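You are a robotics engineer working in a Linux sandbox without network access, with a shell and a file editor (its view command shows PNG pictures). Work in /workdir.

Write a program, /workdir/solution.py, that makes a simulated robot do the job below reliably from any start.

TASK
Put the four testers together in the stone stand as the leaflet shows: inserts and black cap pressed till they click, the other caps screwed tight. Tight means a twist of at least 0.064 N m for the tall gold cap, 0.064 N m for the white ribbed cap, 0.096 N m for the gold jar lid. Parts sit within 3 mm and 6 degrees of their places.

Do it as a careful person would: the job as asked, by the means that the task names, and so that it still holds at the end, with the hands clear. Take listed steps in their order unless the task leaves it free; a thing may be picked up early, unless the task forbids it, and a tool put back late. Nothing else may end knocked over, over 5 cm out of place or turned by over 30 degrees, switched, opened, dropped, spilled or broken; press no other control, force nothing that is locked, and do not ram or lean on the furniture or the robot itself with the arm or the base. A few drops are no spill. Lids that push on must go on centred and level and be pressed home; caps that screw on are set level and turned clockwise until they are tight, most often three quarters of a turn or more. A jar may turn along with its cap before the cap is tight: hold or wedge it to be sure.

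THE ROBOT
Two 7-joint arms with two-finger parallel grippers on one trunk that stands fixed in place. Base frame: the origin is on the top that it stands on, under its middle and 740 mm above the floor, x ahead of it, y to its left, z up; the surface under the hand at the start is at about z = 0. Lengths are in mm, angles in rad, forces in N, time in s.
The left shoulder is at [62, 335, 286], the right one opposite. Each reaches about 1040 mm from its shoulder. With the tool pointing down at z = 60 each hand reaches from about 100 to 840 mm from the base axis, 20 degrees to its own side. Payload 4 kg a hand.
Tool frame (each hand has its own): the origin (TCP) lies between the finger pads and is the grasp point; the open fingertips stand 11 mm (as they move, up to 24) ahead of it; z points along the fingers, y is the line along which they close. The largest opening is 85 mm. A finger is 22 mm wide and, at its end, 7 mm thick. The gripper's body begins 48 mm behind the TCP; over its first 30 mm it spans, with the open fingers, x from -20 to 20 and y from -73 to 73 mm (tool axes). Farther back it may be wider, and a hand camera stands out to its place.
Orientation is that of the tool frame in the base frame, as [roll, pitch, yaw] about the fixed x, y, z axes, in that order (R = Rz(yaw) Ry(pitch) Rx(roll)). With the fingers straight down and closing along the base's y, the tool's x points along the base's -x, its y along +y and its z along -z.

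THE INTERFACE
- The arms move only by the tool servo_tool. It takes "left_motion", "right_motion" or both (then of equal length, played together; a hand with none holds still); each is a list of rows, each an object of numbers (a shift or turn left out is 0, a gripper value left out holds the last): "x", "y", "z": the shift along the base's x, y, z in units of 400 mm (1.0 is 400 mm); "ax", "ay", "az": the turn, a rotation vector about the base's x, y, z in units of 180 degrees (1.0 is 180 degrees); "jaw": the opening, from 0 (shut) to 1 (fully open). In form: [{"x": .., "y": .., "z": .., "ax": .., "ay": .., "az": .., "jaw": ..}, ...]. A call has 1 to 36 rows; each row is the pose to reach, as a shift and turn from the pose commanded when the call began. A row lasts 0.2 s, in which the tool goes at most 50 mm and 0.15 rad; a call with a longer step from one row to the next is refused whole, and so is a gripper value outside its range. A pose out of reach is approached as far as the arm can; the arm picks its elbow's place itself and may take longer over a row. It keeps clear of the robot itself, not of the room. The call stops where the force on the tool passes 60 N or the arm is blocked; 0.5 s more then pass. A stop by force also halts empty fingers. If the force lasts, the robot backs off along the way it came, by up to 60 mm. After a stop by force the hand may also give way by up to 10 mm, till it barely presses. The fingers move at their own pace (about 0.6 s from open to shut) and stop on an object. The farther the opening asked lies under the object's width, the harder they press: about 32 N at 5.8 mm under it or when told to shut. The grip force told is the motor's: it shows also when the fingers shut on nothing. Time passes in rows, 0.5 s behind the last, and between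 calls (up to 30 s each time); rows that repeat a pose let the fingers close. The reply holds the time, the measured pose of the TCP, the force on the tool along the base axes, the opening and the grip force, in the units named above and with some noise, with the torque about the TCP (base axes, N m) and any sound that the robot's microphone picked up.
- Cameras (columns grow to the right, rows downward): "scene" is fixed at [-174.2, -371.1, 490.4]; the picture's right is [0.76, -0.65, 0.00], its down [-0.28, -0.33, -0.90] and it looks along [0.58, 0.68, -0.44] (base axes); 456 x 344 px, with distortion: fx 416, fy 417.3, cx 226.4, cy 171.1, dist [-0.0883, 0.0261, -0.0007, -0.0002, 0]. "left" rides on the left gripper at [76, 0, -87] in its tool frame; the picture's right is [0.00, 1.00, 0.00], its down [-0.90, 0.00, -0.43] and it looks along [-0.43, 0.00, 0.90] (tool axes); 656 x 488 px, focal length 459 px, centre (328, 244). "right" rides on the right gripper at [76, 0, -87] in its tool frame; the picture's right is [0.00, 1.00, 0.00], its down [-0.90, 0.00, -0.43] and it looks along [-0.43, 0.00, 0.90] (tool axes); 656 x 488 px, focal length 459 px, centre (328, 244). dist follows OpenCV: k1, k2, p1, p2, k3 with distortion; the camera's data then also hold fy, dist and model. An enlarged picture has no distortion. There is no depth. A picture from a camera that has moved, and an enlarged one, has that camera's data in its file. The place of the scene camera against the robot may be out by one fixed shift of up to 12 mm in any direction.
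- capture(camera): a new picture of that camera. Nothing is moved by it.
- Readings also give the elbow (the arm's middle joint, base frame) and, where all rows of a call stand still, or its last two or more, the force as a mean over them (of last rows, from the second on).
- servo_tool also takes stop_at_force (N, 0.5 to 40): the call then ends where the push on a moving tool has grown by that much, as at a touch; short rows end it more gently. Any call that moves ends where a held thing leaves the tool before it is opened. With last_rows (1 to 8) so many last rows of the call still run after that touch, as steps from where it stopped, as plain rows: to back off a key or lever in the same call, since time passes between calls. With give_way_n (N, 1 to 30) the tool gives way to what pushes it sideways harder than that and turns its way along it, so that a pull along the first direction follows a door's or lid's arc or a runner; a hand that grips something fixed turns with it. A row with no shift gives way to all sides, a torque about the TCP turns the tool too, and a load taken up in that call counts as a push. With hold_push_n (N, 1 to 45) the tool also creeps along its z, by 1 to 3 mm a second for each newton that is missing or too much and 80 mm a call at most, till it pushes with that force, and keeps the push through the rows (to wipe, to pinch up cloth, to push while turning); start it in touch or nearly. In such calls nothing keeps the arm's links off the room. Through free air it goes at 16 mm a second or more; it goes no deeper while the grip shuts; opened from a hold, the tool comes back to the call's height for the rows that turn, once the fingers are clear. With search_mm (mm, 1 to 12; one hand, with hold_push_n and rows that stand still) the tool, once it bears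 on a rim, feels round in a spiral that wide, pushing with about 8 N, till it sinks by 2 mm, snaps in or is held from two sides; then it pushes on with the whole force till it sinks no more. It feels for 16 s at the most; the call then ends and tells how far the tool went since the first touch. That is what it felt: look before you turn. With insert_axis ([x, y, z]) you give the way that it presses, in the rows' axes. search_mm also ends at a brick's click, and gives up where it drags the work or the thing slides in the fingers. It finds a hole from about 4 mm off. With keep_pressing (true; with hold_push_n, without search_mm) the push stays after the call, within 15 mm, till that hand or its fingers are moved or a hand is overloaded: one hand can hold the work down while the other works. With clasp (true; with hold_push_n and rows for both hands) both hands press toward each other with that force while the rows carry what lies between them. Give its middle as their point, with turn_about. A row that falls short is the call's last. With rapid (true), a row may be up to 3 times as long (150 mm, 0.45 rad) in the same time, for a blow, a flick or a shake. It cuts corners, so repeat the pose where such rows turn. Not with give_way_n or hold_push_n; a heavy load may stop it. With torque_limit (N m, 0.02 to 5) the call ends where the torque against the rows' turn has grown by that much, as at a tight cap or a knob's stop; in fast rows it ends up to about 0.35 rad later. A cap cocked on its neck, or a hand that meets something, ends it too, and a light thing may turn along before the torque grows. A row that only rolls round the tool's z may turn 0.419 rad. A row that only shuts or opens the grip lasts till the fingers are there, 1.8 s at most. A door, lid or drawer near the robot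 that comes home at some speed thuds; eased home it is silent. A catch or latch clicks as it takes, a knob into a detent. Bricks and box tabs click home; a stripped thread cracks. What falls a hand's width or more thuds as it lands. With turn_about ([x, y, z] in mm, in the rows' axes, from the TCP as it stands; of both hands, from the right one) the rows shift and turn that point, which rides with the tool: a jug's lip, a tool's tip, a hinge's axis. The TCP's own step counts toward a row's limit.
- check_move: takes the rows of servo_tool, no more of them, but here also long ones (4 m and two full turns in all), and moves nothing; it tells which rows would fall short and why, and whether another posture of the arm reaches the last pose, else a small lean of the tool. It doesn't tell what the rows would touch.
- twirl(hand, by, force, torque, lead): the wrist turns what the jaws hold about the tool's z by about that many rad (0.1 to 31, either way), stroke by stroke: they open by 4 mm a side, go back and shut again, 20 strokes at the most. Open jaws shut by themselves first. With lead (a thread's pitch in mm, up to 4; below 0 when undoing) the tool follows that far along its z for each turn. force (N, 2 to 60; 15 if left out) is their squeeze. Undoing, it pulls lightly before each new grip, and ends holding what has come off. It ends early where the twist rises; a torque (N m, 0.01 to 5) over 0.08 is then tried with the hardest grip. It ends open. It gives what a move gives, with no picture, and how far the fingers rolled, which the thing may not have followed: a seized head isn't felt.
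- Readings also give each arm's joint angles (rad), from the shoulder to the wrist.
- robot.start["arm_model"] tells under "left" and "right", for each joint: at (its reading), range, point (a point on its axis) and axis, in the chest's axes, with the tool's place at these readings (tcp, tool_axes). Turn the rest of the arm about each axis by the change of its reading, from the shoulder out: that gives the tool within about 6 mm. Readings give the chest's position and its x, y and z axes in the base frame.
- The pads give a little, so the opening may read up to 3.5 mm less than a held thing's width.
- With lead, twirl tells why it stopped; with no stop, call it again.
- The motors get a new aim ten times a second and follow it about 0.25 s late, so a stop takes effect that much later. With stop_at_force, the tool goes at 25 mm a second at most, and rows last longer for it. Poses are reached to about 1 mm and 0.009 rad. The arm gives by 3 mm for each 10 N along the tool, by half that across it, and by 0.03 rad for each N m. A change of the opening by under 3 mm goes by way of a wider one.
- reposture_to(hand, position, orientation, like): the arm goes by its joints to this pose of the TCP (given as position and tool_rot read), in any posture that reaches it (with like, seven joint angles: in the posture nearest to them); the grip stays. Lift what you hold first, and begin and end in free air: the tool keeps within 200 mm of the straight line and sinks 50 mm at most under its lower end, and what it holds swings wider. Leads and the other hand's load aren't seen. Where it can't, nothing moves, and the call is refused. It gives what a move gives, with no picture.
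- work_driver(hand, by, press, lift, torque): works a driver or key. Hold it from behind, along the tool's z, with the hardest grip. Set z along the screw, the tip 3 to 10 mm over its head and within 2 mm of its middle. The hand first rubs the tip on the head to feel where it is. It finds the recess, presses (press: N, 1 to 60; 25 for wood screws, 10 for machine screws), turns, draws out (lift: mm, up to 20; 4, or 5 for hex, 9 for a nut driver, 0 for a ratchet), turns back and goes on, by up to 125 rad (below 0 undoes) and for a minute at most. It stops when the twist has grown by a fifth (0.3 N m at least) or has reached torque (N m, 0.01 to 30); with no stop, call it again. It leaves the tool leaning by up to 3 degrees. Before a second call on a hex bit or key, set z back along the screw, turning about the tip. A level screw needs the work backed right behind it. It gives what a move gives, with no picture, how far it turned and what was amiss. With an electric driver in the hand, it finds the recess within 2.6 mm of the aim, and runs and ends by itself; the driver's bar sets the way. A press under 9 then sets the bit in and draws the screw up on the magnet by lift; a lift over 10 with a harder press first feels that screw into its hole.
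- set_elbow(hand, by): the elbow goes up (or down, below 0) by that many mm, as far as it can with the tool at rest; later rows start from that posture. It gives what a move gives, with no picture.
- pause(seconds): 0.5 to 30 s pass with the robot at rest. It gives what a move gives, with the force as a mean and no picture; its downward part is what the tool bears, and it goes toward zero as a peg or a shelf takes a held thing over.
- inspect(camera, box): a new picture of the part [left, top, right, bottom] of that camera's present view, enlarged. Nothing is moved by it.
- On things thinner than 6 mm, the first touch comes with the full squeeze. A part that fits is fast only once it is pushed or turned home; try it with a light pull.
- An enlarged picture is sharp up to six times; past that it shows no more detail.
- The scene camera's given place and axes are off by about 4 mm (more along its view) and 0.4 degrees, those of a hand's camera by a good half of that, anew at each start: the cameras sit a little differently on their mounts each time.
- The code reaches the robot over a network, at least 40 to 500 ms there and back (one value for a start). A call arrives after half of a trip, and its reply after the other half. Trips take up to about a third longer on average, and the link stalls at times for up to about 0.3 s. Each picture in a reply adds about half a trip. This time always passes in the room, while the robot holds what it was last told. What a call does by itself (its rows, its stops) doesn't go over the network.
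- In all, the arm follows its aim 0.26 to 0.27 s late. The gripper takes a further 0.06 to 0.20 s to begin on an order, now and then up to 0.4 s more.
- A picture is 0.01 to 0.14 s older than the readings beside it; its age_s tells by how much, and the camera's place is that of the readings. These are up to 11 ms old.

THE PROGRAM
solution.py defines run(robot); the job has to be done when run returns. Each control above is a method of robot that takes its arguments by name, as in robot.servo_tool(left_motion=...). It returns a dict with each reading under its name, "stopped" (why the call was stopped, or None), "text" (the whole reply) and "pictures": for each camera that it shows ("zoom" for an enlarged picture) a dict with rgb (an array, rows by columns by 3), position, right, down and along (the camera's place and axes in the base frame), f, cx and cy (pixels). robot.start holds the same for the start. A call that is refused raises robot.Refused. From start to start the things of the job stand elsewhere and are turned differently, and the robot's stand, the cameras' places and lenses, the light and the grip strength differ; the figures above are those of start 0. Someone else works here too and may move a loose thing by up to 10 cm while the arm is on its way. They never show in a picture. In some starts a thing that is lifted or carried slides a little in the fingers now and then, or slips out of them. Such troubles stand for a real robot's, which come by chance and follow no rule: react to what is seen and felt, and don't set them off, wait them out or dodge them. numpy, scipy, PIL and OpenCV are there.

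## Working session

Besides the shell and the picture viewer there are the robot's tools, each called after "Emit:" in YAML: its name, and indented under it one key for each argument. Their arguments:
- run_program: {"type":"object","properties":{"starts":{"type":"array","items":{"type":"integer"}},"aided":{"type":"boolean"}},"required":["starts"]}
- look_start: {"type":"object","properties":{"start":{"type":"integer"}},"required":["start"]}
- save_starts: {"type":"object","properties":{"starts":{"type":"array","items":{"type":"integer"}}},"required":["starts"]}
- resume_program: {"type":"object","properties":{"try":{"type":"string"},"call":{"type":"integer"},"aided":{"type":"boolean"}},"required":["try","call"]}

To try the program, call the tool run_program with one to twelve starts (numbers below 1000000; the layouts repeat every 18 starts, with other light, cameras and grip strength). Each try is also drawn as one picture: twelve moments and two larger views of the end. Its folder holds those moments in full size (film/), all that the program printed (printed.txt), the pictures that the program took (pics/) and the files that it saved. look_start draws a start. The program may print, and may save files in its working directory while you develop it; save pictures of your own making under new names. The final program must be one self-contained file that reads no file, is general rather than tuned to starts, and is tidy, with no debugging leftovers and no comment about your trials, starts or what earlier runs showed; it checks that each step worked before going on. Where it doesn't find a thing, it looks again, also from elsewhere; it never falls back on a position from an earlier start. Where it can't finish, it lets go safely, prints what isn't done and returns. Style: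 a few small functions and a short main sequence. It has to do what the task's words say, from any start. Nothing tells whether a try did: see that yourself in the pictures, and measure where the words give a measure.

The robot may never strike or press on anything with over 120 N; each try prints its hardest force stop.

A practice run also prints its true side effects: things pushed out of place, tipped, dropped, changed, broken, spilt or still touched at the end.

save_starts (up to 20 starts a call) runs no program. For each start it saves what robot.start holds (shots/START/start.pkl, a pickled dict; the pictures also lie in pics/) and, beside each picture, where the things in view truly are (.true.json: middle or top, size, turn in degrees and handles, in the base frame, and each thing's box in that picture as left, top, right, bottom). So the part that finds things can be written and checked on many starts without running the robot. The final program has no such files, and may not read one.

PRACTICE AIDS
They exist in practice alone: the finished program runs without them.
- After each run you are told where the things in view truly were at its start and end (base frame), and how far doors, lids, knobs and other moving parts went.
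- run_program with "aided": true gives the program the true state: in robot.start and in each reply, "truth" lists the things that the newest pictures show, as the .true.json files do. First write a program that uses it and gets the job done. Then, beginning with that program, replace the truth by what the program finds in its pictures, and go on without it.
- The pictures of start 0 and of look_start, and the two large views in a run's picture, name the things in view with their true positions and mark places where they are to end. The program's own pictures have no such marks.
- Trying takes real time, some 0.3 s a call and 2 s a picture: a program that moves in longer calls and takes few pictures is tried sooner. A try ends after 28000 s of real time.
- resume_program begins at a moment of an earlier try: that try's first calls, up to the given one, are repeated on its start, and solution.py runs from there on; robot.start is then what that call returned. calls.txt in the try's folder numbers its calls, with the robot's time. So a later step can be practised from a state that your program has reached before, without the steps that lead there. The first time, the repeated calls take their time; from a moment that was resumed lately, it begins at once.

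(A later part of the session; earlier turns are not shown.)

```bash
cd /workdir; cat src/e_find.py
```

```text
# ---------------------------------------------------------------- finding things

class Layers:
    """The edges of several views from above, laid onto level layers over the table in cells of 2 mm."""

    def __init__(self, views):
        eyes = np.array([view.eye for view in views])
        self.views, self.made, self.fields = views, {}, []
        self.corner = (eyes[:, :2] - 0.7 * eyes[:, 2:]).min(0)
        self.size = (((eyes[:, :2] + 0.7 * eyes[:, 2:]).max(0) - self.corner) / 2).astype(int)
        for view in views:
            edges = cv2.GaussianBlur(view.edges, (0, 0), view.focal / view.eye[2]) @ (1, -1j)
            edges *= np.exp(2j * np.arctan2(view.camera[1, 0], view.camera[0, 0]))
            self.fields.append(np.dstack([edges.real, edges.imag, view.free]).astype(np.float32))

    def layer(self, x, y, z):
        """The mean edges on a layer, shifted by some cells."""
        if z not in self.made:
            total = 0
            for view, field in zip(self.views, self.fields):
                rays = view.camera[:3, :3].T @ np.c_[2 * np.eye(3, 2), np.r_[self.corner, 2 * z] - view.eye]
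                warp = np.vstack([view.focal * rays[:2] + np.outer(view.centre, rays[2]), rays[2]])
                total += cv2.warpPerspective(field, warp, self.size, flags=cv2.INTER_LINEAR | cv2.WARP_INVERSE_MAP)
            mean = total.T[:2] / total.T[2].clip(min(len(self.views), 2))
            self.made[z] = np.ascontiguousarray(np.pad(mean, ((0, 0), (70, 70), (70, 70))))
        return self.made[z][:, 70 + x:, 70 + y:][:, :self.size[0], :self.size[1]]

    def likely(self, shape, tilt, floor, count):
        """The poses, resting at a tilt on a floor, in which a thing's outline from above fits best."""
        best, best_yaw = np.zeros((2, *self.size), np.float32)
        for yaw in headings(shape, tilt):
            where, score = resting(shape, tilt, yaw, (0, 0, floor)), np.zeros_like(best)
            points, along = outline(shape, where, (0, 0, 3000), {})
            skip = len(points) // 70 + 1
            points, along = apply(where, points[::skip]), along[::skip] @ where[:2, :3].T @ (1, 1j)
            for cell, pattern in zip((points / 2).round().astype(int), -along ** 2 / len(along)):
                for edges, weight in zip(self.layer(*cell), (pattern.real, pattern.imag)):
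                    cv2.scaleAdd(edges, weight, score, score)
            best_yaw[score > best], best = yaw, np.maximum(best, score)
        for _ in range(count):
            x, y = np.unravel_index(best.argmax(), best.shape)
            yield resting(shape, tilt, best_yaw[x, y], (*self.corner + (2 * x, 2 * y), floor))
            cv2.circle(best, (int(y), int(x)), 6, -1, -1)


def off_colour(room, views, shape, where):
    """By how many of its usual spreads the colour at a place differs from that of a thing."""
    if not shape.tint:
        return 0.0
    tints = [np.median(view.tints(0.7 * apply(where, outline(shape, where, view.eye, {})[0])
                                  + 0.3 * middle(shape, where)), 0) for view in views]
    return norm((np.median(tints, 0) - room.table.tint - shape.tint) / (0.45, 0.25, 0.12))


def vacant(room, shape, where):
    """Whether a place is taken neither by another thing nor by the clutter."""
    centre = middle(shape, where)[None]
    return (room.table.gaps(centre) > -span(shape) - 8
            and all(distance(*thing, centre) > 2 for thing in room.things(shape)))


def floors_at(room, shape, point):
    """The heights at which a thing can rest under a point."""
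    for base in (STAND, RACK):
        if base in room.places and distance(base, room.places[base], point * (1, 1, 0)) < 3 and shape is not base:
            return [base.height] + [IN_RACK] * (base is RACK and shape in PLUGS)
    return [0]


def sightings(room, layers, shape, tilts, floors):
    """The poses that a thing may have on the table, the stand or the rack, each with its score and the best first."""
    found = []
    for tilt, floor in product(tilts, floors):
        for where in layers.likely(shape, tilt, floor, 25):
            centre = middle(shape, where)
            views = [view for view in layers.views if view.shows(centre[None])]
            borne = floor in floors_at(room, shape, centre)
            if views and borne and vacant(room, shape, where) and off_colour(room, views, shape, where) < 2.5:
                where = refine(views, shape, where, reaches=(3, 2, 1.5, 1))
                found.append((match(views, shape, where) - 0.12 * off_colour(room, views, shape, where), shape, where))
    return sorted(found, key=lambda sighting: -sighting[0])


def overhead(room, point, height):
    """A view of a spot on the table from above."""
    room.face((*point[:2], 0), pose((0, 0, -height), pi / 2) @ inverse(room.arm.lens))
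    view = room.arm.look()
    for shape, where in ROBOT:
        view.leave_out(hull(shape, where))
    return view


def survey(room, centre, xs, ys):
    """Views from above of the spots on a grid round a centre, as far as they are in reach."""
    views = []
    for row, x in enumerate(xs):
        for y in ys[::(-1) ** row]:
            with suppress(Trouble):
                views.append(overhead(room, centre[:3, 3] + (x, y, 0), 430))
    if not views:
        raise Trouble("the hand can't look over the table")
    return views


def calibrate(room):
    """Find how the camera sits on the hand, and the stand's exact place, from views of the pockets from four sides."""
    arm, stand, sights = room.arm, room.places[STAND], []
    centre = apply(stand, (0, 4, 40))
    outward = np.arctan2(*(centre - arm.shoulder)[1::-1])
    for yaw, height in ((-2.3, 150), (-0.75, 70), (0.8, 150), (2.35, 70)):
        room.face(centre, pose((0, 0, -height)), [outward + yaw])
        for part, y in POCKETS.items():
            point = apply(stand, (0, y, 39))
            if arm.sees(point, part.width / 2 + 4):
                mouth = pocket(part.width / 2)
                sights.append((arm.look(point, part.width / 2 + 12), Shape("pocket", mouth[:1], ((0, mouth[1]),)), y))

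    def errors(x):
        rows, moved = [x[:3] / 15, x[3:6] / 1.5, x[6:] / 1000], stand @ pose((*x[6:8], 0), x[8] / 100)
        for (view, _, y), pixel in zip(sights, pixels):
            view.camera, point = view.tool @ LENS @ nudge(x[:6]), apply(moved, (0, y, 39))
            rows.append((view.project(point) - pixel) / view.scale(point))
        return np.concatenate(rows)

    for reach in (9, 2):
        pixels = []
        for view, mouth, y in sights:
            where = sweep([view], mouth, [stand @ pose((0, y, 0))], patch(reach, 0.5), 0.5)
            pixels.append(view.project(apply(refine([view], mouth, where, (5, 5, 5, 0.01, 0.01, 5)), (0, 0, 39))))
        fit = least_squares(errors, np.zeros(9), loss="soft_l1", f_scale=0.2)
        misfit = np.median(abs(errors(fit.x)[9:]))
        lens, stand = LENS @ nudge(fit.x[:6]), stand @ pose((*fit.x[6:8], 0), fit.x[8] / 100)
    if misfit > 0.5:
        raise Trouble("the views of the stand don't agree")
    room.places[STAND], arm.lens, arm.sight_error = stand, lens, 0.0


def spot_stand(room, views):
    found = sightings(room, Layers(views), STAND, [0], [0])
    if not found or found[0][0] < 0.55:
        raise Trouble("the stand isn't in sight")
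    return found[0][2]


def find_stand(room):
    """Look for the stand from high up, then from closer by, and measure its place."""
    for point in product((300, 420), (330, 80, 540)):
        with suppress(Trouble):
            roughly = spot_stand(room, [overhead(room, point, 620)])
            room.places[STAND] = spot_stand(room, [overhead(room, roughly[:3, 3], 450)])
            return calibrate(room)
    raise Trouble("the stand wasn't found")


def find_parts(room):
    """Look over the table round the stand for the rack, the parts and the clutter."""
    views = survey(room, room.places[STAND], (-130, 10, 150), (-200, -10, 180))
    layers, around = Layers(views), patch(200, 10) + room.places[STAND][:3, 3]
    room.table.tint = np.median(np.vstack([view.tints(around)[view.shows(around)] for view in views]), 0)
    room.table.update(views, room.things())
    for shapes in ([RACK], STEP_OF):
        found = [sighting for shape in shapes
                 for sighting in sightings(room, layers, shape, shape.tilts[:1], [IN_RACK * (shape in PLUGS)])]
        for score, shape, where in sorted(found, key=lambda sighting: -sighting[0]):
            if score > 0.33 and shape not in room.places and vacant(room, shape, where):
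                room.places[shape] = where
        room.table.update(views, room.things())


def close_view(room, part, where):
    view = room.arm.look(middle(part, where), span(part) + 12)
    view.things = room.places
    return view


def there(views, part, where):
    """Whether close views bear out enough of a part's outline; many of a plug's edges are faint."""
    return match(views, part, where) > (0.34 if part in PLUGS else 0.42)


def look_at(room, part):
    """Check that a part is where it's thought to be; tell by how much that has to be corrected."""
    known = room.places[part]
    views, loose = [close_view(room, part, known)], not room.seated(part, known)
    seen = settle(views, part, known, 7 if loose else 1.5, 2)
    if not there(views, part, seen):
        raise Trouble("it isn't where it should be")
    if loose and norm(middle(part, seen) - middle(part, known)) > room.arm.sight_error:
        room.places[part] = seen
    return room.places[part] @ inverse(known)


def views_round(room, part, where):
    """Close, slanting views of a part from both its ends."""
    views, slant = [], pose(pitch=-0.3) @ pose((0, 0, -110))
    for yaw in np.arctan2(where[1, 2], where[0, 2]) + np.array([0, pi]):
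        with suppress(Trouble):
            room.face(middle(part, where), slant, yaw + np.linspace(-0.9, 0.9, 7), in_sight=True)
            views.append(close_view(room, part, where))
    return views


def examine(room, part, guess):
    """Look closely whether a part rests near a place in any way, and note the pose that fits best."""
    views, centre, fits = views_round(room, part, guess), middle(part, guess), []
    for tilt, floor in product(part.tilts, floors_at(room, part, centre)) if views else ():
        guesses = [resting(part, tilt, yaw, (*centre[:2], floor)) for yaw in headings(part, tilt)]
        fits.append(settle(views, part, sweep(views, part, guesses, patch(4 + span(part) / 3, 1.25), 1.25), 1.5, 2))
    best = max(fits, key=lambda fit: np.dot(support(views, part, fit), (1, -0.35)), default=None)
    if fits and there(views, part, best):
        room.places[part] = best


def check_stand(room):
    """Find the stand anew if it has been moved, with all that sits in it."""
    known = room.places[STAND]
    if match([overhead(room, known[:3, 3], 430)], STAND, known) < 0.45:
        moved = spot_stand(room, survey(room, known, (-80, 80), (-80, 80))) @ inverse(known)
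        for part in [part for part in STEP_OF if part in room.places and room.seated(part, room.places[part])]:
            room.places[part] = moved @ room.places[part]
        room.places[STAND] = moved @ known


def suspects(room, part, views):
    """Poses apart from each other in which the views may show a part, with those on once bare table put forward."""
    room.table.update(views, room.things())
    floors, guesses = [0, STAND.height, RACK.height] + [IN_RACK] * (part in PLUGS), []
    found = [(score + 0.2 * (room.table.gaps(middle(part, where)[None])[0] > 3), where)
             for score, _, where in sightings(room, Layers(views), part, part.tilts, floors)]
    for score, where in sorted(found, key=lambda sighting: -sighting[0]):
        if score > 0.3 and all(norm((middle(part, where) - middle(part, other))[:2]) > 10 for other in guesses):
            guesses.append(where)
    return guesses


def find(room, part):
    """Look for a part on its tester if it was over that last, then round its last place, then ever farther."""
    check_stand(room)
    stand, seat = room.places[STAND], room.seat(part)
    last = room.lost.get(part, stand)
    views = views_round(room, part, seat) if norm((middle(part, last) - middle(part, seat))[:2]) < 15 else []
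    if views and there(views, part, settle(views, part, seat, 1.5, 0)):
        room.places[part] = seat
        return
    for count, area in ((3, (last, (-80, 80), (-80, 80))), (5, (stand, (-130, 10, 150), (-200, -10, 180))),
                        (8, (stand, (-170, 20, 210), (-400, -230, -60, 110, 280)))):
        for guess in suspects(room, part, survey(room, *area))[:count]:
            examine(room, part, guess)
            if part in room.places:
                return
    raise Trouble("it's nowhere to be seen")
```

```bash
cd /workdir; cat src/f_work.py
```

```text
# ---------------------------------------------------------------- handling

def close_in(room, part, tool, opening=None):
    """Look at a part from close by and bring the open fingers round it."""
    arm = room.arm
    room.travel(tool @ BACK)
    arm.grip(opening or part.width + PLAY)
    if arm.move(look_at(room, part) @ tool, 5, stop_at_force=5):
        raise Trouble("the fingers met something")


def holding(arm, part):
    return abs(arm.opening - part.width) < 2.8


def squeeze(arm, part):
    arm.grip(0)
    if not holding(arm, part):
        raise Trouble("the fingers didn't get hold of it")


def let_go(arm):
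    arm.grip(arm.opening + PLAY)
    arm.move(arm.aim @ BACK, 25)


def draw_back(arm):
    """Set down whatever a hand holds, open it and take it up."""
    with suppress(Trouble):
        if arm.squeeze > 8 and arm.opening > 2:
            arm.lower(arm.aim[2, 3], 4, 8)
            arm.grip(arm.opening + PLAY)
        arm.move(raised(arm.aim, np.clip(200 - arm.aim[2, 3], 0, 100)), 15)


def look_in_hand(arm, part, held):
    return arm.look(middle(part, arm.tool @ held), (part.height + part.width) / 2 + 8)


def insert(arm, step, held, place):
    """Lower a part onto its tester, and feel for the way in if it stops short."""
    highest = step.rests + np.clip((step.meets - step.rests) / 2, 2, 4)
    arm.move(raised(place, step.meets - step.rests + 5) @ inverse(held), 4)
    if not arm.lower(step.meets - step.home + 16, 6, 3):
        raise Trouble("it met nothing")
    if (arm.tool @ held)[2, 3] > highest:
        arm.follow([arm.aim] * 3, hold_push_n=9, search_mm=4, insert_axis=[0, 0, -1])
    if not step.home - 5 < (arm.tool @ held)[2, 3] < highest + 0.5:
        raise Trouble("it didn't go in")


def set_aside(room, part, held, origin):
    """Set a held part down on a free spot, tipped as in a given pose, or else in that pose; tell where it is."""
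    arm, standing = room.arm, pose(-footing(part, origin)) @ origin
    places = np.array([origin] + [pose(spot, yaw) @ standing for spot in room.free_spots(part, origin)
                                  for yaw in np.arange(8) * pi / 4])
    cost = room.cost(raised(places, 3) @ inverse(held), part.width + PLAY, None, 50 * np.eye(len(places))[0])
    arm.move(raised(arm.aim, 60), 10)
    room.travel(raised(places[cost.argmin()], 20) @ inverse(held))
    arm.lower(35, 4, 3)
    return places[cost.argmin()]


def fetch_out(room, step, move):
    """Where no proper grasp fits, pinch a part anyhow and set it down in the clear."""
    arm, part = room.arm, step.part
    close_in(room, part, move.pick, gape(part))
    arm.grip(0)
    room.lose(part)
    if arm.opening > 4:
        room.lost[part] = set_aside(room, part, inverse(arm.tool) @ room.lost[part], move.place)
    let_go(arm)
    raise Trouble("no grasp fits it as it lies")


def carry(room, step, move):
    """Pick a part up and set it down at its next place; if it slides in the fingers or won't go in, set it aside."""
    arm, part, final = room.arm, step.part, room.seated(step.part, move.place)
    place = move.put @ inverse(move.pick) @ room.places[part]
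    place[:3, 3] = move.place[:3, 3]
    close_in(room, part, move.pick)
    squeeze(arm, part)
    origin = room.places.pop(part)
    held = inverse(arm.tool) @ origin
    held[1, 3] -= apply(held, (0, 0, part.hold))[1]
    before = look_in_hand(arm, part, held)
    try:
        arm.move(raised(arm.aim, 60), 10)
        room.travel(raised(place, 25 + final * (step.meets - step.rests)) @ inverse(held))
        if not final:
            arm.lower(35, 3, 3)
        elif likeness(before, look_in_hand(arm, part, held), part, before.tool @ held) < 0.2:
            place = set_aside(room, part, held, origin)
        else:
            insert(arm, step, held, place)
    except Trouble:
        if holding(arm, part):
            set_aside(room, part, held, origin)
        raise
    finally:
        room.lost[part] = arm.tool @ held
    room.places[part] = place
    let_go(arm)
    look_at(room, part)


def upper_holds(room, step):
    """The ways to hold a part on its tester with the fingers clear of the bottle."""
    return room.holds(step.part, room.places[step.part], STEP_OF[step.tester].home + step.tester.height - 5)


def press(room, step):
    """Push an insert or cap firmly down, and tell whether it has clicked."""
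    arm = room.arm
    tools, cost = upper_holds(room, step)
    close_in(room, step.part, tools.reshape(-1, 4, 4)[cost.argmin()])
    squeeze(arm, step.part)
    arm.lower(20, 22, 1)
    if not arm.clicked:
        arm.lower(20, 12, 1)
    let_go(arm)
    return arm.clicked


def stroke(room, step):
    """The tool pose from which a cap can be turned farthest, and by how much."""
    tools, cost = upper_holds(room, step)
    lengths = np.arange(11)[:, None, None]
    mean_cost = np.cumsum([np.roll(cost, -length, 1) for length in range(11)], 0) / (lengths + 1)
    length, lean, turn = np.unravel_index((lengths - mean_cost / 3).argmax(), mean_cost.shape)
    if length < 2:
        raise Trouble("there is no room to turn it")
    return tools[lean, turn], length * pi / 12


def screw(room, step):
    """Turn a cap clockwise, stroke by stroke, till the twist has stopped it twice at the same place."""
    arm, cap, axis, stops = room.arm, step.part, room.places[step.part][:3, 3], 0
    start, most = stroke(room, step)
    close_in(room, cap, start)
    while stops < 2:
        if arm.screwed > 6 * pi:
            raise Trouble("it doesn't get tight")
        squeeze(arm, cap)
        stopped = arm.follow([raised(turned(start, -angle, axis), -0.4 * angle)
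                              for angle in np.linspace(0, most, int(most / 0.13) + 2)[1:]], torque_limit=step.twist)
        angle = -difference(start, arm.tool)[1][2]
        arm.screwed, stops = arm.screwed + angle, (stops + 1 if angle < 0.4 else 1) * stopped
        start = raised(start, -0.4 * angle * (arm.screwed < 3 * pi))
        arm.grip(cap.width + PLAY)
        arm.follow([turned(start, -back, axis) for back in np.linspace(angle, 0, int(abs(angle) / 0.13) + 2)[1:]])
    arm.move(arm.aim @ BACK, 25)
    if arm.screwed < 1.5 * pi:
        raise Trouble("it jams before it's home")


def do_step(room, step):
    """Bring a part onto its tester and make it fast; after a mishap, look for it anew and go on from there."""
    part, troubles = step.part, []
    room.arm.clicked, room.arm.screwed, room.unlucky = False, 0.0, []
    for _ in range(16):
        if part not in room.places:
            find(room, part)
        room.goals = []
        try:
            if not room.seated(part, room.places[part]):
                move = room.plan(part)
                with room.other_arm() if move.arm is room.idle else nullcontext():
                    (fetch_out if move.put is None else carry)(room, step, move)
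            elif step.twist:
                return screw(room, step)
            elif part is step.tester or press(room, step):
                return
        except Trouble as trouble:
            room.lose(part)
            for arm in (room.arm, room.idle):
                draw_back(arm)
            if troubles.count(str(trouble)) > 3:
                raise
            if str(trouble) in troubles:
                room.unlucky += room.goals
            troubles.append(str(trouble))
    raise Trouble("it didn't get home")


def run(robot):
    room, to_do = Room(robot), list(STEPS)
    try:
        find_stand(room)
        find_parts(room)
        for step in STEPS:
            do_step(room, step)
            to_do.remove(step)
        print("The four testers are together.")
    except Trouble as trouble:
        print(f"Stopped at the {to_do[0].part.name}: {trouble}. Not done:", ", ".join(step.part.name for step in to_do))
    for arm in (room.arm, room.idle):
        with suppress(Trouble):
            arm.park()
```

```bash
cd /workdir; for f in build.py hook.py trace.py drop.py t_ref.py step.sh brief.sh t_one.py t_ex5.py sub.py; do echo "=== $f"; cat dev/$f; done; ls runs runs/026* | head -70
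```

```text
=== build.py
import sys,glob
src=''.join(open(f).read() for f in sorted(glob.glob('/workdir/src/[a-z]_*.py')))
out=src
for a in sys.argv[1:]:
    if a.startswith('layout='):
        g={}; exec(src,g); exec(open('/workdir/dev/layouts.py').read(),g)
        P=g['layout'](int(a[7:])); names={id(v):k for k,v in g.items() if isinstance(v,g['Shape'])}
        out+='\nLAYOUT={'+','.join(f'{names[id(k)]}:np.array({v.round(5).tolist()})' for k,v in P.items())+'}\n'
    else: out+='\n'+open(f'/workdir/dev/{a}.py').read()
open('/workdir/solution.py','w').write(out.rstrip()+'\n')
compile(out,'s','exec')
=== hook.py
# ======== development hook
import pickle, time as _time
np.set_printoptions(precision=2, suppress=True, linewidth=200)
LOG = open('log.txt', 'w')
def note(*a):
    print(*a, file=LOG); LOG.flush()
class Spy:
    def __init__(s, robot):
        s.r, s.start, s.Refused, s.n, s.shots, s.last = robot, robot.start, robot.Refused, 0, {}, robot.start
        s.side = 'left'
    def __getattr__(s, name):
        def call(**k):
            s.n += 1
            try: r = getattr(s.r, name)(**k)
            except s.r.Refused as e:
                note(f'  #{s.n} {name} REFUSED {e}', {a: np.round(b, 3).tolist() for a, b in k.items() if a in ('position', 'orientation', 'like')}, s.last['left_joint angles']); raise
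            if 'left_position' in r:
                s.last = r; d = k.get('hand', 'right' if 'right_motion' in k else 'left')
                extra = {a: b for a, b in k.items() if not a.endswith('motion') and a not in ('position', 'orientation', 'like', 'hand')}
                known = ('t', 'text', 'stopped', 'pictures', 'truth', 'chest position', 'chest axes')
                more = {a: b for a, b in r.items() if a not in known and not a.startswith(('left_', 'right_'))}
                note(f"  #{s.n} {d[0]} {name[:6]} {len(k.get(d+'_motion', []))} t={r['t']} p={r[d+'_position']} F={r[d+'_wrist_force']} Tz={r[d+'_wrist_torque'][2]} yaw={r[d+'_tool_rot'][2]} w={r[d+'_grip_width']} g={r[d+'_finger_force']}", extra or '', (r['stopped'] or '').replace('the force on the tool changed by as much as was asked', 'FORCE').split('; the commanded')[0][:150], {a: b for a, b in more.items() if 'allow' not in a and not a.startswith('stopped')} or '')
            else:
                s.shots[s.n] = (list(r['pictures'].values())[0], {a: b for a, b in s.last.items() if a not in ('pictures', 'text', 'truth')}, r.get('truth'))
            return r
        return call
def show(T):
    return f'{T[:3,3].round(2)} z={T[:3,2].round(3)} yaw={np.degrees(np.arctan2(T[1,0],T[0,0])):.1f}'
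def draw(view, shape, where, name):
    im = (np.exp(view.colour) - 15).clip(0, 255).astype(np.uint8)[..., ::-1].copy()
    im = (255 * (im / 255.) ** .7).astype(np.uint8)
    for u in view.project(apply(where, outline(shape, where, view.eye, view.things)[0])):
        cv2.circle(im, tuple((u.clip(-999, 1999) * 16).round().astype(int)), 18, (255, 0, 255), -1, cv2.LINE_AA, 4)
    cv2.imwrite(name.replace(' ', '') + '.jpg', im)
NAMES={'square cream jar':JAR,'square oil bottle':OIL,'square spray bottle':SPRAY,'square roll-on bottle':ROLL_ON,'inner lid':INNER_LID,'red dripper':DRIPPER,'roller ball':BALL,'spray pump':PUMP,'gold jar lid':JAR_LID,'white ribbed cap':WHITE_CAP,'black spray cap':BLACK_CAP,'tall gold cap':GOLD_CAP}
def truth(robot, since=0):
    return {t['name']: t for n, s in robot.shots.items() if n >= since for t in s[2] or ()}
def true_pose(t):
    sh = NAMES[t['name']]; x, y, z = t['centre']; yaw = np.radians(t['yaw'])
    if t['tilt'] > 60:
        return resting(sh, 90, yaw - pi / 2, (x, y, 0))
    return pose((x, y, t['foot_top_z'][0]), yaw)
def tell(robot, part):
    t = {NAMES.get(k): v for k, v in truth(robot, robot.n).items()}.get(part)
    return t and (t['centre'], t['yaw'], t['tilt'], t['foot_top_z'])
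=== trace.py
TAGS = {}
ROOM = []
def _wrap(name, after=None, before=None):
    f = globals()[name]
    def g(*a, **k):
        if before: before(*a)
        try: r = f(*a, **k)
        except Trouble as e:
            if not getattr(e, 'told', 0): note('TROUBLE', name, e); e.told = 1
            raise
        if after: after(r, *a)
        return r
    globals()[name] = g
def _spy(): return ROOM[0].arm.robot
def _tag(*t): 
    r = ROOM[0]; TAGS[_spy().n] = (*t, r.arm.lens, r.arm.side, {k.name: v for k, v in r.places.items()})
def _brief(part, w): return f'{middle(part, w).round(1)} tilt={np.degrees(np.arccos(w[2,2].clip(-1,1))):.0f}'
_wrap('find_stand', lambda r, room: note('STAND', show(room.places[STAND]), difference(LENS, room.arm.lens)), lambda room: ROOM.append(room))
_wrap('overhead', lambda r, room, p, h: _tag('over', h))
_wrap('sightings', lambda r, room, l, shape, tl, ways: note('SIGHT', shape.name, ' | '.join(f'{s:.2f} {_brief(shape, w)}' for s, _, w in r[:3 if len(ways) > 1 else 2])))
_wrap('find_parts', lambda r, room: note('MISSING', [p.name for p in STEP_OF if p not in room.places], room.table.tint))
_wrap('close_view', lambda r, room, part, where: _tag('look', part.name, where))
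_wrap('look_in_hand', lambda r, arm, part, held: (_tag('hand', part.name, held), note('HELD', part.name, _brief(part, arm.tool @ held), tell(arm.robot, part))))
_wrap('likeness', lambda r, *a: note(f'LIKE {r:.2f}'))
_m = match
def match(views, shape, where):
    r = _m(views, shape, where)
    if views[0].focal > 470 or (shape is STAND and STAND in ROOM[0].places): note(f'MATCH {shape.name} {r:.2f}', _brief(shape, where), tell(_spy(), shape))
    return r
_wrap('look_at', lambda r, room, part: None)
_wrap('examine', lambda r, room, part, g: note('EXAMINE', part.name, _brief(part, g), part in room.places))
_wrap('find', None, lambda room, part: (note('FIND', part.name), print('find', part.name, _spy().last['t'])))
_wrap('fetch_out', None, lambda room, step, move: (note('FETCH', step.part.name), print('fetch', step.part.name)))
_wrap('set_aside', None, lambda room, part, *a: (note('PUTBACK', part.name), print('put back', part.name, _spy().last['t'])))
_wrap('carry', None, lambda room, step, move: note('CARRY', step.part.name, room.arm.side, _brief(step.part, move.place), f'slopes {np.degrees(np.arccos(-move.pick[2,2].clip(-1,1))):.0f} {np.degrees(np.arccos(-move.put[2,2].clip(-1,1))):.0f}'))
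for _n in ('insert', 'close_in', 'squeeze', 'press', 'screw', 'calibrate', 'spot_stand'): _wrap(_n)
_wrap('do_step', lambda r, room, step: note('DONE', step.part.name, room.arm.clicked, round(room.arm.screwed, 1)), lambda room, step: note('STEP', step.part.name, _spy().last['t']))
_run = run
def run(robot):
    spy = Spy(robot)
    try: _run(spy)
    finally:
        keep = {k: v for k, v in spy.shots.items()}
        pickle.dump((keep, TAGS), open('shots.pkl', 'wb'))
_plan = Room.plan
def _p(self, part):
    try: return _plan(self, part)
    except Trouble as e:
        note('NOPLAN', part.name, _brief(part, self.places[part])); raise
Room.plan = _p
=== drop.py
DROPS = {}
_lih2 = look_in_hand
def look_in_hand(arm, part, held):
    v = _lih2(arm, part, held); room = ROOM[0]
    rng = np.random.default_rng(int(abs(arm.joints[0]) * 1e4 + arm.robot.last['t'] * 10))
    if not DROPS:
        DROPS.update({p: 0 for p in STEP_OF}); DROPS.update({STEPS[i].part: 1 for i in rng.choice(12, 5, replace=False)})
        print('drops', [p.name for p in DROPS if DROPS[p]])
    if DROPS.get(part):
        DROPS[part] -= 1
        arm.move(raised(arm.aim, 60), 10)
        if rng.random() < 0.5:
            arm.move(raised(arm.aim, max(0, 190 - arm.aim[2, 3])))
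            shift = (room.seat(part) - arm.aim)[:3, 3] * (1, 1, 0) * rng.uniform(0, 0.8)
            if arm.postures((pose(shift) @ arm.aim)[None])[1][0] > 0.1: arm.move(pose(shift) @ arm.aim)
        v = rng.normal(0, 1, 3) * (4, 4, 0); w = rng.normal(0, 1, 3) * (1, 1, 0)
        way = [pose(v * k) @ arm.aim @ nudge(np.r_[0, 0, 0, w * k]) for k in range(1, 6)]
        arm.follow(way[:2]); arm.follow(way[2:], part.width + 25)
        note('DROP', part.name, middle(part, arm.tool @ held)); room.lost[part] = arm.tool @ held
        raise Trouble('dropped')
    return v
_ds = do_step
def do_step(room, step):
    if step.tester is not step.part and step.tester not in room.places: return
    try: _ds(room, step)
    except Trouble as e:
        note('FAILED', step.part.name, e); print('FAILED', step.part.name, e); room.lose(step.part)
=== t_ref.py
exec(open('/workdir/dev/lib.py').read())
class Rb:
    class Refused(Exception): pass
def room_at(d,k):
    sh,tags=pickle.load(open(d+'/shots.pkl','rb')); r=Rb(); r.start=sh[k][1]
    room=Room(r); t=tags[k]
    room.places={ {**BY,'stand':STAND,'rack':RACK}[n]:w for n,w in t[5].items()}
    room.arm.lens=t[3]
    views=[mkview(sh[j],g[2],g[3]) for j,g in tags.items() if g[0]=='over' and g[1]==430 and j<k]
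    around=patch(200, 10) + room.places[STAND][:3, 3]
    room.table.tint = np.median(np.vstack([view.tints(around)[view.shows(around)] for view in views[:9]]), 0)
    first=[g for j,g in tags.items() if g[0]=='look'][0]
    room.table.update(views[:9], ROBOT+[({**BY,'stand':STAND,'rack':RACK}[n],w) for n,w in first[5].items()])
    if views[9:]: room.table.update(views[9:], room.things())
    room.idle.aim=pose(room.idle.rest)
    return room
def fake(room):
    arm=room.arm
    def command(control,**k):
        if control=='reposture_to':
            T=pose(k['position']); T[:3,:3]=Rotation.from_euler('xyz',k['orientation']).as_matrix()
            j,r=arm.postures(T[None]); print(' repost',T[:3,3],'slope',round(np.degrees(np.arccos(-T[2,2]))),j[0],'room',r[0].round(2)); arm.joints=j[0]; arm.tool=T
    def move(target,*a,**k):
        j,r=arm.postures(target[None]); print(' move',target[:3,3],j[0],r[0].round(2)); arm.aim=arm.tool=target; arm.joints=j[0]
    arm.command=command; arm.move=move
if __name__=='__main__':
    room=room_at('runs/020_start63',202); mv=room.plan(PUMP); fake(room); print(room.arm.joints)
    room.arm.move(raised(mv.pick,60)); del room.places[PUMP]
    room.travel(raised(mv.put,25+52.5))
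    room=room_at('runs/020_start60',305); mv=room.plan(PUMP); fake(room); print(room.arm.joints)
    room.travel(mv.pick@BACK)
=== step.sh
#!/bin/bash
# step.sh run part [all]: the log of one step; with a third argument also stopped/refused calls
awk -v p="STEP $2" 'index($0,"STEP")==1{on=index($0,p)==1} on' runs/$1/log.txt | grep -v "^HELD\|^MATCH stand" | { if [ -z "$3" ]; then grep -v "^  #" ; else grep -v "^  #.*   $\|^  #.*}  $" ; fi; } | sed 's/; the commanded.*//; s/  */ /g' | cut -c1-${W:-170}
=== brief.sh
#!/bin/bash
# brief.sh run-dir : the log of steps with something unusual in them
grep -v '^  #' $1/log.txt | awk '/^STEP/{if(odd)printf "%s",buf; buf=""; odd=0} /^(TROUBLE|FETCH|FIND|NOPLAN|FAILED)/{odd=1} !/^(HELD|MATCH stand|TROUBLE carry dropped)/{buf=buf substr($0,1,150) "\n"} END{if(odd)printf "%s",buf}'
=== t_one.py
exec(open('/workdir/dev/t_ex.py').read().split("if __name__")[0])
d,name,lo,hi=sys.argv[1],sys.argv[2],int(sys.argv[3]),int(sys.argv[4]); ims=[]
sh,tags=pickle.load(open(d+'/shots.pkl','rb'))
for k,t in tags.items():
    if t[0] in('look','hand') and name in t[1] and lo<=k<=hi:
        v=mkview(sh[k],t[3],t[4]); v.things={ {**BY,'stand':STAND,'rack':RACK}[n]:w for n,w in t[5].items()}
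        draw(v,BY[t[1]],t[2] if t[0]=='look' else v.tool@t[2],'tmp/x'); im=cv2.resize(cv2.imread('tmp/x.jpg')[:,84:572],(300,300),interpolation=cv2.INTER_AREA)
        cv2.putText(im,f'{k} {t[0]}',(3,14),0,.5,(255,255,255),1); ims.append(im)
ims=ims[:15]; ims+=[0*ims[0]]*(-len(ims)%5)
cv2.imwrite(sys.argv[5] if len(sys.argv)>5 else 'tmp/m.png',np.vstack([np.hstack(ims[i:i+5]) for i in range(0,len(ims),5)]))
=== t_ex5.py
exec(open('/workdir/dev/lib.py').read())
d='runs/019_start58'
sh,tags=pickle.load(open(d+'/shots.pkl','rb'))
ims=[]
for ks in ((178,182),(209,213),(255,259)):
    views=[]
    for k in ks:
        t=tags[k]; v=mkview(sh[k],t[3],t[4]); views.append(v)
    part=DRIPPER; centre=middle(part,t[2]); fits=[]
    for tilt in part.tilts:
        guesses = [resting(part, tilt, yaw, (*centre[:2], 0)) for yaw in headings(part, tilt)]
        f=settle(views, part, sweep(views, part, guesses, patch(4 + span(part) / 3, 1.25), 1.25), 1.5, 2)
        fits.append(f); print(tilt, round(match(views,part,f),2), round(np.dot(support(views, part, f), (1, -0.35)),1), middle(part,f))
    best = max(fits, key=lambda fit: np.dot(support(views, part, fit), (1, -0.35)))
    free=refine(views,part,best,(5,5,5,5,5,5)); print('free',np.degrees(np.arccos(free[2,2])),middle(part,free),match(views,part,free))
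    for v in views:
        draw(v,part,best,'tmp/x'); ims.append(cv2.resize(cv2.imread('tmp/x.jpg')[:,84:572],(400,400),interpolation=cv2.INTER_AREA))
cv2.imwrite('tmp/m.png',np.vstack([np.hstack(ims[i:i+3]) for i in (0,3)]))
=== sub.py
def sub(f,a,b):
    f='/workdir/src/'+{'A':'a_parts','B':'b_vision','C':'c_arm','D':'d_room','E':'e_find','F':'f_work'}[f]+'.py'
    s=open(f).read(); assert s.count(a)==1,(f,a,s.count(a)); open(f,'w').write(s.replace(a,b))
runs:
002_start1
003_start0
004_start0
006_start1
007_start1
007_start19
007_start37
008_start12
009_start12
010_start20
010_start21
010_start29
011_start20
011_start21
011_start29
012_start22
012_start23
012_start24
012_start25
012_start26
012_start27
013_start40
013_start41
014_start42
014_start43
014_start44
014_start45
015_start46
015_start47
016_start48
016_start49
016_start50
017_start48
017_start49
017_start50
018_start35
018_start39
018_start49
019_start53
019_start54
019_start55
019_start56
019_start57
019_start58
020_start58
020_start59
020_start60
020_start61
020_start62
020_start63
020_start64
020_start65
021_start63
022_start63
023_start64
024_start66
024_start67
024_start68
024_start69
024_start70
024_start78
024_start81
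025_start70
026_start71
026_start72
026_start73
026_start76

runs/026_start71:
```

```bash
cd /workdir; for s in 71 72; do echo "=========== $s"; bash dev/brief.sh runs/026_start$s | cut -c1-140 | head -120; done
```

```text
=========== 71
STEP cream jar 100.7
CARRY cream jar left [276.  150.4  42.4] tilt=0 slopes 8 8
MATCH cream jar 0.76 [490.7 442.7  18.4] tilt=0 ([490.0, 442.0, 19.0], 37.0, 0, [0.0, 37.0])
DROP cream jar [446.48 371.03 167.07]
FIND cream jar
SIGHT cream jar 0.74 [513.5 393.1  18.4] tilt=180 | 0.41 [300.9 163.3  58.4] tilt=180 | 0.40 [561.6 275.7  21. ] tilt=90
MATCH cream jar 0.65 [514.3 392.6  18.4] tilt=180 ([514.0, 393.0, 19.0], 146.0, 180, [0.0, 37.0])
EXAMINE cream jar [513.5 393.1  18.4] tilt=180 True
CARRY cream jar left [470. 120.  21.] tilt=90 slopes 45 45
TROUBLE close_in reposture_to was refused: it found no way there; nothing moved
FIND cream jar
SIGHT cream jar 0.77 [514.4 392.9  18.4] tilt=180 | 0.51 [486.7 543.3  21. ] tilt=90 | 0.49 [499.2 543.2  21. ] tilt=90
MATCH cream jar 0.61 [514.3 392.9  18.4] tilt=180 ([514.0, 393.0, 19.0], 146.0, 180, [0.0, 37.0])
EXAMINE cream jar [514.4 392.9  18.4] tilt=180 True
CARRY cream jar left [470. 120.  21.] tilt=90 slopes 45 45
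TROUBLE close_in reposture_to was refused: it found no way there; nothing moved
FIND cream jar
SIGHT cream jar 0.78 [513.9 393.1  18.4] tilt=180 | 0.50 [487.1 543.1  21. ] tilt=90 | 0.49 [500.5 543.1  21. ] tilt=90
MATCH cream jar 0.63 [514.2 392.9  18.4] tilt=180 ([514.0, 393.0, 19.0], 146.0, 180, [0.0, 37.0])
EXAMINE cream jar [513.9 393.1  18.4] tilt=180 True
CARRY cream jar left [470. 120.  21.] tilt=90 slopes 45 45
TROUBLE close_in reposture_to was refused: it found no way there; nothing moved
FIND cream jar
SIGHT cream jar 0.74 [513.4 393.1  18.4] tilt=180 | 0.43 [552.6 208.4  21. ] tilt=90 | 0.43 [554.5 224.4  21. ] tilt=90
MATCH cream jar 0.59 [514.4 393.4  18.4] tilt=180 ([514.0, 393.0, 19.0], 146.0, 180, [0.0, 37.0])
EXAMINE cream jar [513.4 393.1  18.4] tilt=180 True
CARRY cream jar left [470. 120.  21.] tilt=90 slopes 45 45
TROUBLE close_in reposture_to was refused: it found no way there; nothing moved
FIND cream jar
SIGHT cream jar 0.78 [514.2 393.   18.4] tilt=180 | 0.50 [471.3 542.9  21. ] tilt=90 | 0.50 [484.5 543.1  21. ] tilt=90
MATCH cream jar 0.71 [514.2 392.9  18.4] tilt=180 ([514.0, 393.0, 19.0], 146.0, 180, [0.0, 37.0])
EXAMINE cream jar [514.2 393.   18.4] tilt=180 True
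CARRY cream jar left [470. 120.  21.] tilt=90 slopes 45 45
TROUBLE close_in reposture_to was refused: it found no way there; nothing moved
FAILED cream jar reposture_to was refused: it found no way there; nothing moved
STEP oil bottle 550.6
CARRY oil bottle left [276.  206.4  49.5] tilt=0 slopes 8 8
MATCH oil bottle 0.75 [365.2 395.2  25.5] tilt=0 ([366.0, 395.0, 26.0], 167.0, 0, [0.0, 51.0])
DROP oil bottle [359.28 330.74 168.54]
FIND oil bottle
SIGHT oil bottle 0.62 [465.7 405.2  15. ] tilt=90 | 0.49 [468.8 418.5  15. ] tilt=90 | 0.34 [273.6 148.7  55. ] tilt=90
MATCH oil bottle 0.59 [465.3 405.5  15. ] tilt=90 ([465.0, 406.0, 15.0], 167.0, 90, [0.0, 30.0])
EXAMINE oil bottle [465.7 405.2  15. ] tilt=90 True
CARRY oil bottle left [276.  206.4  49.5] tilt=0 slopes 35 55
MATCH oil bottle 0.50 [465.7 405.1  15. ] tilt=90 ([465.0, 406.0, 15.0], 167.0, 90, [0.0, 30.0])
TROUBLE close_in the fingers met something
FIND oil bottle
SIGHT oil bottle 0.56 [465.9 405.6  15. ] tilt=90 | 0.48 [468.9 418.4  15. ] tilt=90 | 0.41 [310.5 334.7  65.5] tilt=180
MATCH oil bottle 0.53 [465.2 405.8  15. ] tilt=90 None
EXAMINE oil bottle [465.9 405.6  15. ] tilt=90 True
CARRY oil bottle left [276.  206.4  49.5] tilt=0 slopes 35 55
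MATCH oil bottle 0.50 [465.7 405.2  15. ] tilt=90 None
TROUBLE close_in the fingers met something
FIND oil bottle
SIGHT oil bottle 0.57 [465.6 405.8  15. ] tilt=90 | 0.39 [468.7 419.2  15. ] tilt=90 | 0.30 [468.1 409.1  25.5] tilt=0
MATCH oil bottle 0.60 [465.1 405.7  15. ] tilt=90 ([465.0, 406.0, 15.0], 167.0, 90, [0.0, 30.0])
EXAMINE oil bottle [465.6 405.8  15. ] tilt=90 True
CARRY oil bottle left [276.  206.4  49.5] tilt=0 slopes 35 55
MATCH oil bottle 0.50 [465.6 405.3  15. ] tilt=90 ([465.0, 406.0, 15.0], 167.0, 90, [0.0, 30.0])
TROUBLE close_in the fingers met something
FIND oil bottle
SIGHT oil bottle 0.58 [465.5 406.1  15. ] tilt=90 | 0.41 [468.2 417.4  15. ] tilt=90 | 0.31 [469.1 412.9  25.5] tilt=180
MATCH oil bottle 0.57 [465.4 405.9  15. ] tilt=90 ([465.0, 406.0, 15.0], 167.0, 90, [0.0, 30.0])
EXAMINE oil bottle [465.5 406.1  15. ] tilt=90 True
CARRY oil bottle left [276.  206.4  49.5] tilt=0 slopes 35 55
MATCH oil bottle 0.51 [465.7 405.2  15. ] tilt=90 ([465.0, 406.0, 15.0], 167.0, 90, [0.0, 30.0])
LIKE 0.46
MATCH oil bottle 0.56 [275.8 209.5  49.5] tilt=0 ([276.0, 206.0, 50.0], 0.0, 0, [24.0, 75.0])
DONE oil bottle False 0.0
STEP roll-on bottle 905.1
CARRY roll-on bottle left [276.  318.4  55.5] tilt=0 slopes 8 8
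MATCH roll-on bottle 0.71 [353.4 133.   31.5] tilt=0 ([354.0, 132.0, 32.0], -133.0, 0, [0.0, 63.0])
DROP roll-on bottle [358.14 159.15  91.62]
FIND roll-on bottle
SIGHT roll-on bottle 0.39 [274.5 281.9  71.5] tilt=180 | 0.28 [356.4 107.6  11. ] tilt=90 | 0.22 [354.6 122.   11. ] tilt=90
MATCH roll-on bottle 0.25 [290.9 276.4  71.5] tilt=180 ([356.0, 108.0, 15.0], 179.0, 89, [-1.0, 31.0])
EXAMINE roll-on bottle [274.5 281.9  71.5] tilt=180 False
MATCH roll-on bottle 0.25 [358.5 106.   11. ] tilt=90 ([356.0, 108.0, 15.0], 179.0, 89, [-1.0, 31.0])
EXAMINE roll-on bottle [356.4 107.6  11. ] tilt=90 False
MATCH roll-on bottle 0.28 [355.4 108.7  11. ] tilt=90 ([356.0, 108.0, 15.0], 179.0, 89, [-1.0, 31.0])
EXAMINE roll-on bottle [354.6 122.   11. ] tilt=90 False
SIGHT roll-on bottle 0.32 [355.  107.6  11. ] tilt=90 | 0.29 [669.9  40.8  31.5] tilt=180 | 0.18 [355.1 122.4  11. ] tilt=90
MATCH roll-on bottle 0.18 [353.9 122.3  31.5] tilt=180 ([356.0, 108.0, 15.0], 179.0, 89, [-1.0, 31.0])
EXAMINE roll-on bottle [355.  107.6  11. ] tilt=90 False
MATCH roll-on bottle 0.29 [355.3 108.5  11. ] tilt=90 ([356.0, 108.0, 15.0], 179.0, 89, [-1.0, 31.0])
EXAMINE roll-on bottle [355.1 122.4  11. ] tilt=90 False
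SIGHT roll-on bottle 0.65 [278.4 321.6  71.5] tilt=180 | 0.42 [277.1 321.3  71.5] tilt=0 | 0.30 [277.7 299.9  51. ] tilt=90
MATCH roll-on bottle 0.20 [271.6 311.8  71.5] tilt=180 ([356.0, 108.0, 15.0], 179.0, 89, [-1.0, 31.0])
EXAMINE roll-on bottle [278.4 321.6  71.5] tilt=180 False
MATCH roll-on bottle 0.34 [262.5 298.8  51. ] tilt=90 ([356.0, 108.0, 15.0], 179.0, 89, [-1.0, 31.0])
EXAMINE roll-on bottle [277.7 299.9  51. ] tilt=90 False
MATCH roll-on bottle 0.26 [354.4 104.4  11. ] tilt=90 ([356.0, 108.0, 15.0], 179.0, 89, [-1.0, 31.0])
EXAMINE roll-on bottle [356.3 107.1  11. ] tilt=90 False
MATCH roll-on bottle 0.39 [270.7 220.6  51. ] tilt=90 ([356.0, 108.0, 15.0], 179.0, 89, [-1.0, 31.0])
EXAMINE roll-on bottle [277.1 231.6  71.5] tilt=180 False
EXAMINE roll-on bottle [648. 142.  11.] tilt=90 False
MATCH roll-on bottle 0.48 [269.9 225.1  51. ] tilt=90 ([356.0, 108.0, 15.0], 179.0, 89, [-1.0, 31.0])
EXAMINE roll-on bottle [270.  223.6  51. ] tilt=90 True
FETCH roll-on bottle
MATCH roll-on bottle 0.45 [269.8 227.   51. ] tilt=90 ([356.0, 108.0, 15.0], 179.0, 89, [-1.0, 31.0])
PUTBACK roll-on bottle
TROUBLE fetch_out no grasp fits it as it lies
FIND roll-on bottle
SIGHT roll-on bottle 0.44 [354.3 108.4  11. ] tilt=90 | 0.37 [354.7 122.1  11. ] tilt=90 | 0.27 [787.7  36.3  11. ] tilt=90
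MATCH roll-on bottle 0.17 [352.2 124.7  31.5] tilt=180 ([356.0, 108.0, 15.0], 179.0, 89, [-1.0, 31.0])
EXAMINE roll-on bottle [354.3 108.4  11. ] tilt=90 False
MATCH roll-on bottle 0.22 [357.2 124.4  11. ] tilt=90 ([356.0, 108.0, 15.0], 179.0, 89, [-1.0, 31.0])
EXAMINE roll-on bottle [354.7 122.1  11. ] tilt=90 False
MATCH roll-on bottle 0.24 [555.6 260.2  31.5] tilt=180 ([356.0, 108.0, 15.0], 179.0, 89, [-1.0, 31.0])
EXAMINE roll-on bottle [555.9 259.   31.5] tilt=180 False
SIGHT roll-on bottle 0.32 [355.  107.2  11. ] tilt=90 | 0.30 [670.9  40.8  31.5] tilt=180 | 0.25 [575.2  54.5  31.5] tilt=180
MATCH roll-on bottle 0.24 [359.6 106.   11. ] tilt=90 ([356.0, 108.0, 15.0], 179.0, 89, [-1.0, 31.0])
EXAMINE roll-on bottle [355.  107.2  11. ] tilt=90 False
MATCH roll-on bottle 0.30 [355.2 108.6  11. ] tilt=90 ([356.0, 108.0, 15.0], 179.0, 89, [-1.0, 31.0])
EXAMINE roll-on bottle [354.9 120.9  11. ] tilt=90 False
EXAMINE roll-on bottle [670.9  40.8  31.5] tilt=180 False
SIGHT roll-on bottle 0.58 [278.3 320.6  71.5] tilt=180 | 0.42 [277.1 320.8  71.5] tilt=0 | 0.39 [276.8 299.5  51. ] tilt=90
MATCH roll-on bottle 0.20 [274.6 305.2  51. ] tilt=90 ([356.0, 108.0, 15.0], 179.0, 89, [-1.0, 31.0])
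EXAMINE roll-on bottle [278.3 320.6  71.5] tilt=180 False
MATCH roll-on bottle 0.33 [261.8 298.1  51. ] tilt=90 ([356.0, 108.0, 15.0], 179.0, 89, [-1.0, 31.0])
=========== 72
STEP oil bottle 176.6
CARRY oil bottle left [275.7 206.   49.5] tilt=0 slopes 25 25
MATCH oil bottle 0.64 [149.1 205.6  25.5] tilt=0 ([150.0, 205.0, 26.0], 65.0, 0, [0.0, 51.0])
DROP oil bottle [164.78 208.45  85.48]
FIND oil bottle
SIGHT oil bottle 0.56 [158.4 207.6  25.5] tilt=0 | 0.47 [158.2 205.2  25.5] tilt=180 | 0.38 [ 225.  -141.4   15. ] tilt=90
MATCH oil bottle 0.66 [158.  206.8  25.5] tilt=0 ([158.0, 207.0, 26.0], 64.0, 0, [0.0, 51.0])
EXAMINE oil bottle [158.4 207.6  25.5] tilt=0 True
CARRY oil bottle left [275.7 206.   49.5] tilt=0 slopes 25 25
MATCH oil bottle 0.66 [157.4 207.4  25.5] tilt=0 ([158.0, 207.0, 26.0], 64.0, 0, [0.0, 51.0])
TROUBLE squeeze the fingers didn't get hold of it
FIND oil bottle
SIGHT oil bottle 0.56 [174.5 280.9  25.5] tilt=0 | 0.52 [172.3 276.1  25.5] tilt=180 | 0.43 [ 235.4 -152.    25.5] tilt=180
MATCH oil bottle 0.61 [173.8 280.4  25.5] tilt=0 ([174.0, 280.0, 26.0], 62.0, 0, [0.0, 51.0])
EXAMINE oil bottle [174.5 280.9  25.5] tilt=0 True
CARRY oil bottle left [275.7 206.   49.5] tilt=0 slopes 25 25
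MATCH oil bottle 0.65 [173.3 280.4  25.5] tilt=0 ([174.0, 280.0, 26.0], 62.0, 0, [0.0, 51.0])
LIKE 0.53
MATCH oil bottle 0.68 [275.9 206.7  49.5] tilt=0 ([276.0, 206.0, 50.0], 0.0, 0, [24.0, 75.0])
DONE oil bottle False 0.0
STEP spray bottle 367.8
CARRY spray bottle left [275.8 262.   57.3] tilt=0 slopes 16 16
MATCH spray bottle 0.70 [471.9 328.9  33.2] tilt=0 ([472.0, 330.0, 34.0], -90.0, 0, [0.0, 67.0])
DROP spray bottle [380.84 291.13 166.03]
FIND spray bottle
SIGHT spray bottle 0.43 [338.  248.7  13. ] tilt=90 | 0.22 [331.3 236.6  13. ] tilt=90 | 0.21 [278.6 238.4  53. ] tilt=90
MATCH spray bottle 0.26 [327.1 231.9  33.3] tilt=180 ([333.0, 249.0, 18.0], -1.0, 89, [-1.0, 36.0])
EXAMINE spray bottle [338.  248.7  13. ] tilt=90 False
MATCH spray bottle 0.22 [325.6 253.9  33.2] tilt=180 ([333.0, 249.0, 18.0], -1.0, 89, [-1.0, 36.0])
EXAMINE spray bottle [331.3 236.6  13. ] tilt=90 False
MATCH spray bottle 0.19 [284.3 253.6  73.3] tilt=180 ([333.0, 249.0, 18.0], -1.0, 89, [-1.0, 36.0])
EXAMINE spray bottle [278.6 238.4  53. ] tilt=90 False
SIGHT spray bottle 0.20 [335.1 249.8  13. ] tilt=90 | 0.14 [334.4 574.4  33.2] tilt=180 | 0.13 [584.2   0.7  33.3] tilt=0
MATCH spray bottle 0.27 [326.8 233.9  33.3] tilt=180 ([333.0, 249.0, 18.0], -1.0, 89, [-1.0, 36.0])
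EXAMINE spray bottle [335.1 249.8  13. ] tilt=90 False
SIGHT spray bottle 0.33 [338.  236.8  13. ] tilt=90 | 0.32 [333.5 250.3  13. ] tilt=90 | 0.09 [285.8 267.2  53. ] tilt=90
MATCH spray bottle 0.32 [326.7 235.5  33.2] tilt=180 ([333.0, 249.0, 18.0], -1.0, 89, [-1.0, 36.0])
EXAMINE spray bottle [338.  236.8  13. ] tilt=90 False
MATCH spray bottle 0.22 [326.2 232.   33.3] tilt=180 ([333.0, 249.0, 18.0], -1.0, 89, [-1.0, 36.0])
EXAMINE spray bottle [333.5 250.3  13. ] tilt=90 False
TROUBLE find it's nowhere to be seen
FAILED spray bottle it's nowhere to be seen
STEP inner lid 723.0
CARRY inner lid left [275.7 150.   64.8] tilt=0 slopes 0 0
MATCH inner lid 0.88 [441.4 -25.9   6.5] tilt=0 ([442.0, -25.0, 7.0], 132.0, 0, [0.0, 14.0])
DROP inner lid [375.4   68.77 166.55]
FIND inner lid
SIGHT inner lid 0.79 [392.  -34.2   6.5] tilt=0 | 0.56 [392.3 -33.8   6.5] tilt=180 | 0.50 [392.2 -33.3   8.8] tilt=143
MATCH inner lid 0.64 [392.4 -34.6   6.5] tilt=0 ([392.0, -34.0, 7.0], -163.0, 0, [0.0, 14.0])
EXAMINE inner lid [392.  -34.2   6.5] tilt=0 True
CARRY inner lid left [275.7 150.   64.8] tilt=0 slopes 0 0
MATCH inner lid 0.87 [392.4 -34.9   6.5] tilt=0 ([392.0, -34.0, 7.0], -163.0, 0, [0.0, 14.0])
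LIKE 0.53
MATCH inner lid 0.78 [276.6 150.5  64.8] tilt=0 ([277.0, 150.0, 65.0], 58.0, 0, [58.0, 72.0])
MATCH inner lid 0.77 [276.4 150.7  64.8] tilt=0 ([277.0, 150.0, 65.0], 58.0, 0, [58.0, 72.0])
DONE inner lid True 0.0
STEP gold jar lid 964.0
CARRY gold jar lid left [275.7 150.   66.2] tilt=0 slopes 0 0
MATCH gold jar lid 0.95 [396.4  75.6  10.5] tilt=0 ([396.0, 75.0, 11.0], 23.0, 0, [0.0, 21.0])
DROP gold jar lid [372.55  97.07  72.26]
FIND gold jar lid
SIGHT gold jar lid 0.64 [433.8  46.7  10.5] tilt=0 | 0.58 [434.2  47.   10.5] tilt=180 | 0.28 [432.4  57.6  10.5] tilt=0
MATCH gold jar lid 0.63 [434.8  46.6  10.5] tilt=180 ([434.0, 47.0, 11.0], 123.0, 180, [0.0, 21.0])
EXAMINE gold jar lid [433.8  46.7  10.5] tilt=0 True
CARRY gold jar lid left [430.   80.   20.8] tilt=90 slopes 45 47
MATCH gold jar lid 0.72 [434.5  47.3  10.5] tilt=180 ([434.0, 47.0, 11.0], 123.0, 180, [0.0, 21.0])
MATCH gold jar lid 0.71 [437.6  80.2  20.8] tilt=90 ([438.0, 80.0, 21.0], 0.0, 90, [-2.0, 44.0])
CARRY gold jar lid left [275.7 150.   66.2] tilt=0 slopes 35 55
MATCH gold jar lid 0.87 [437.6  79.9  20.8] tilt=90 ([438.0, 80.0, 21.0], 0.0, 90, [-2.0, 44.0])
LIKE 0.76
MATCH gold jar lid 0.85 [275.4 150.1  66.2] tilt=0 ([276.0, 150.0, 66.0], -159.0, 0, [56.0, 77.0])
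MATCH gold jar lid 0.92 [275.9 150.   66.2] tilt=0 ([276.0, 150.0, 66.0], -159.0, 0, [56.0, 77.0])
DONE gold jar lid False 8.0
```

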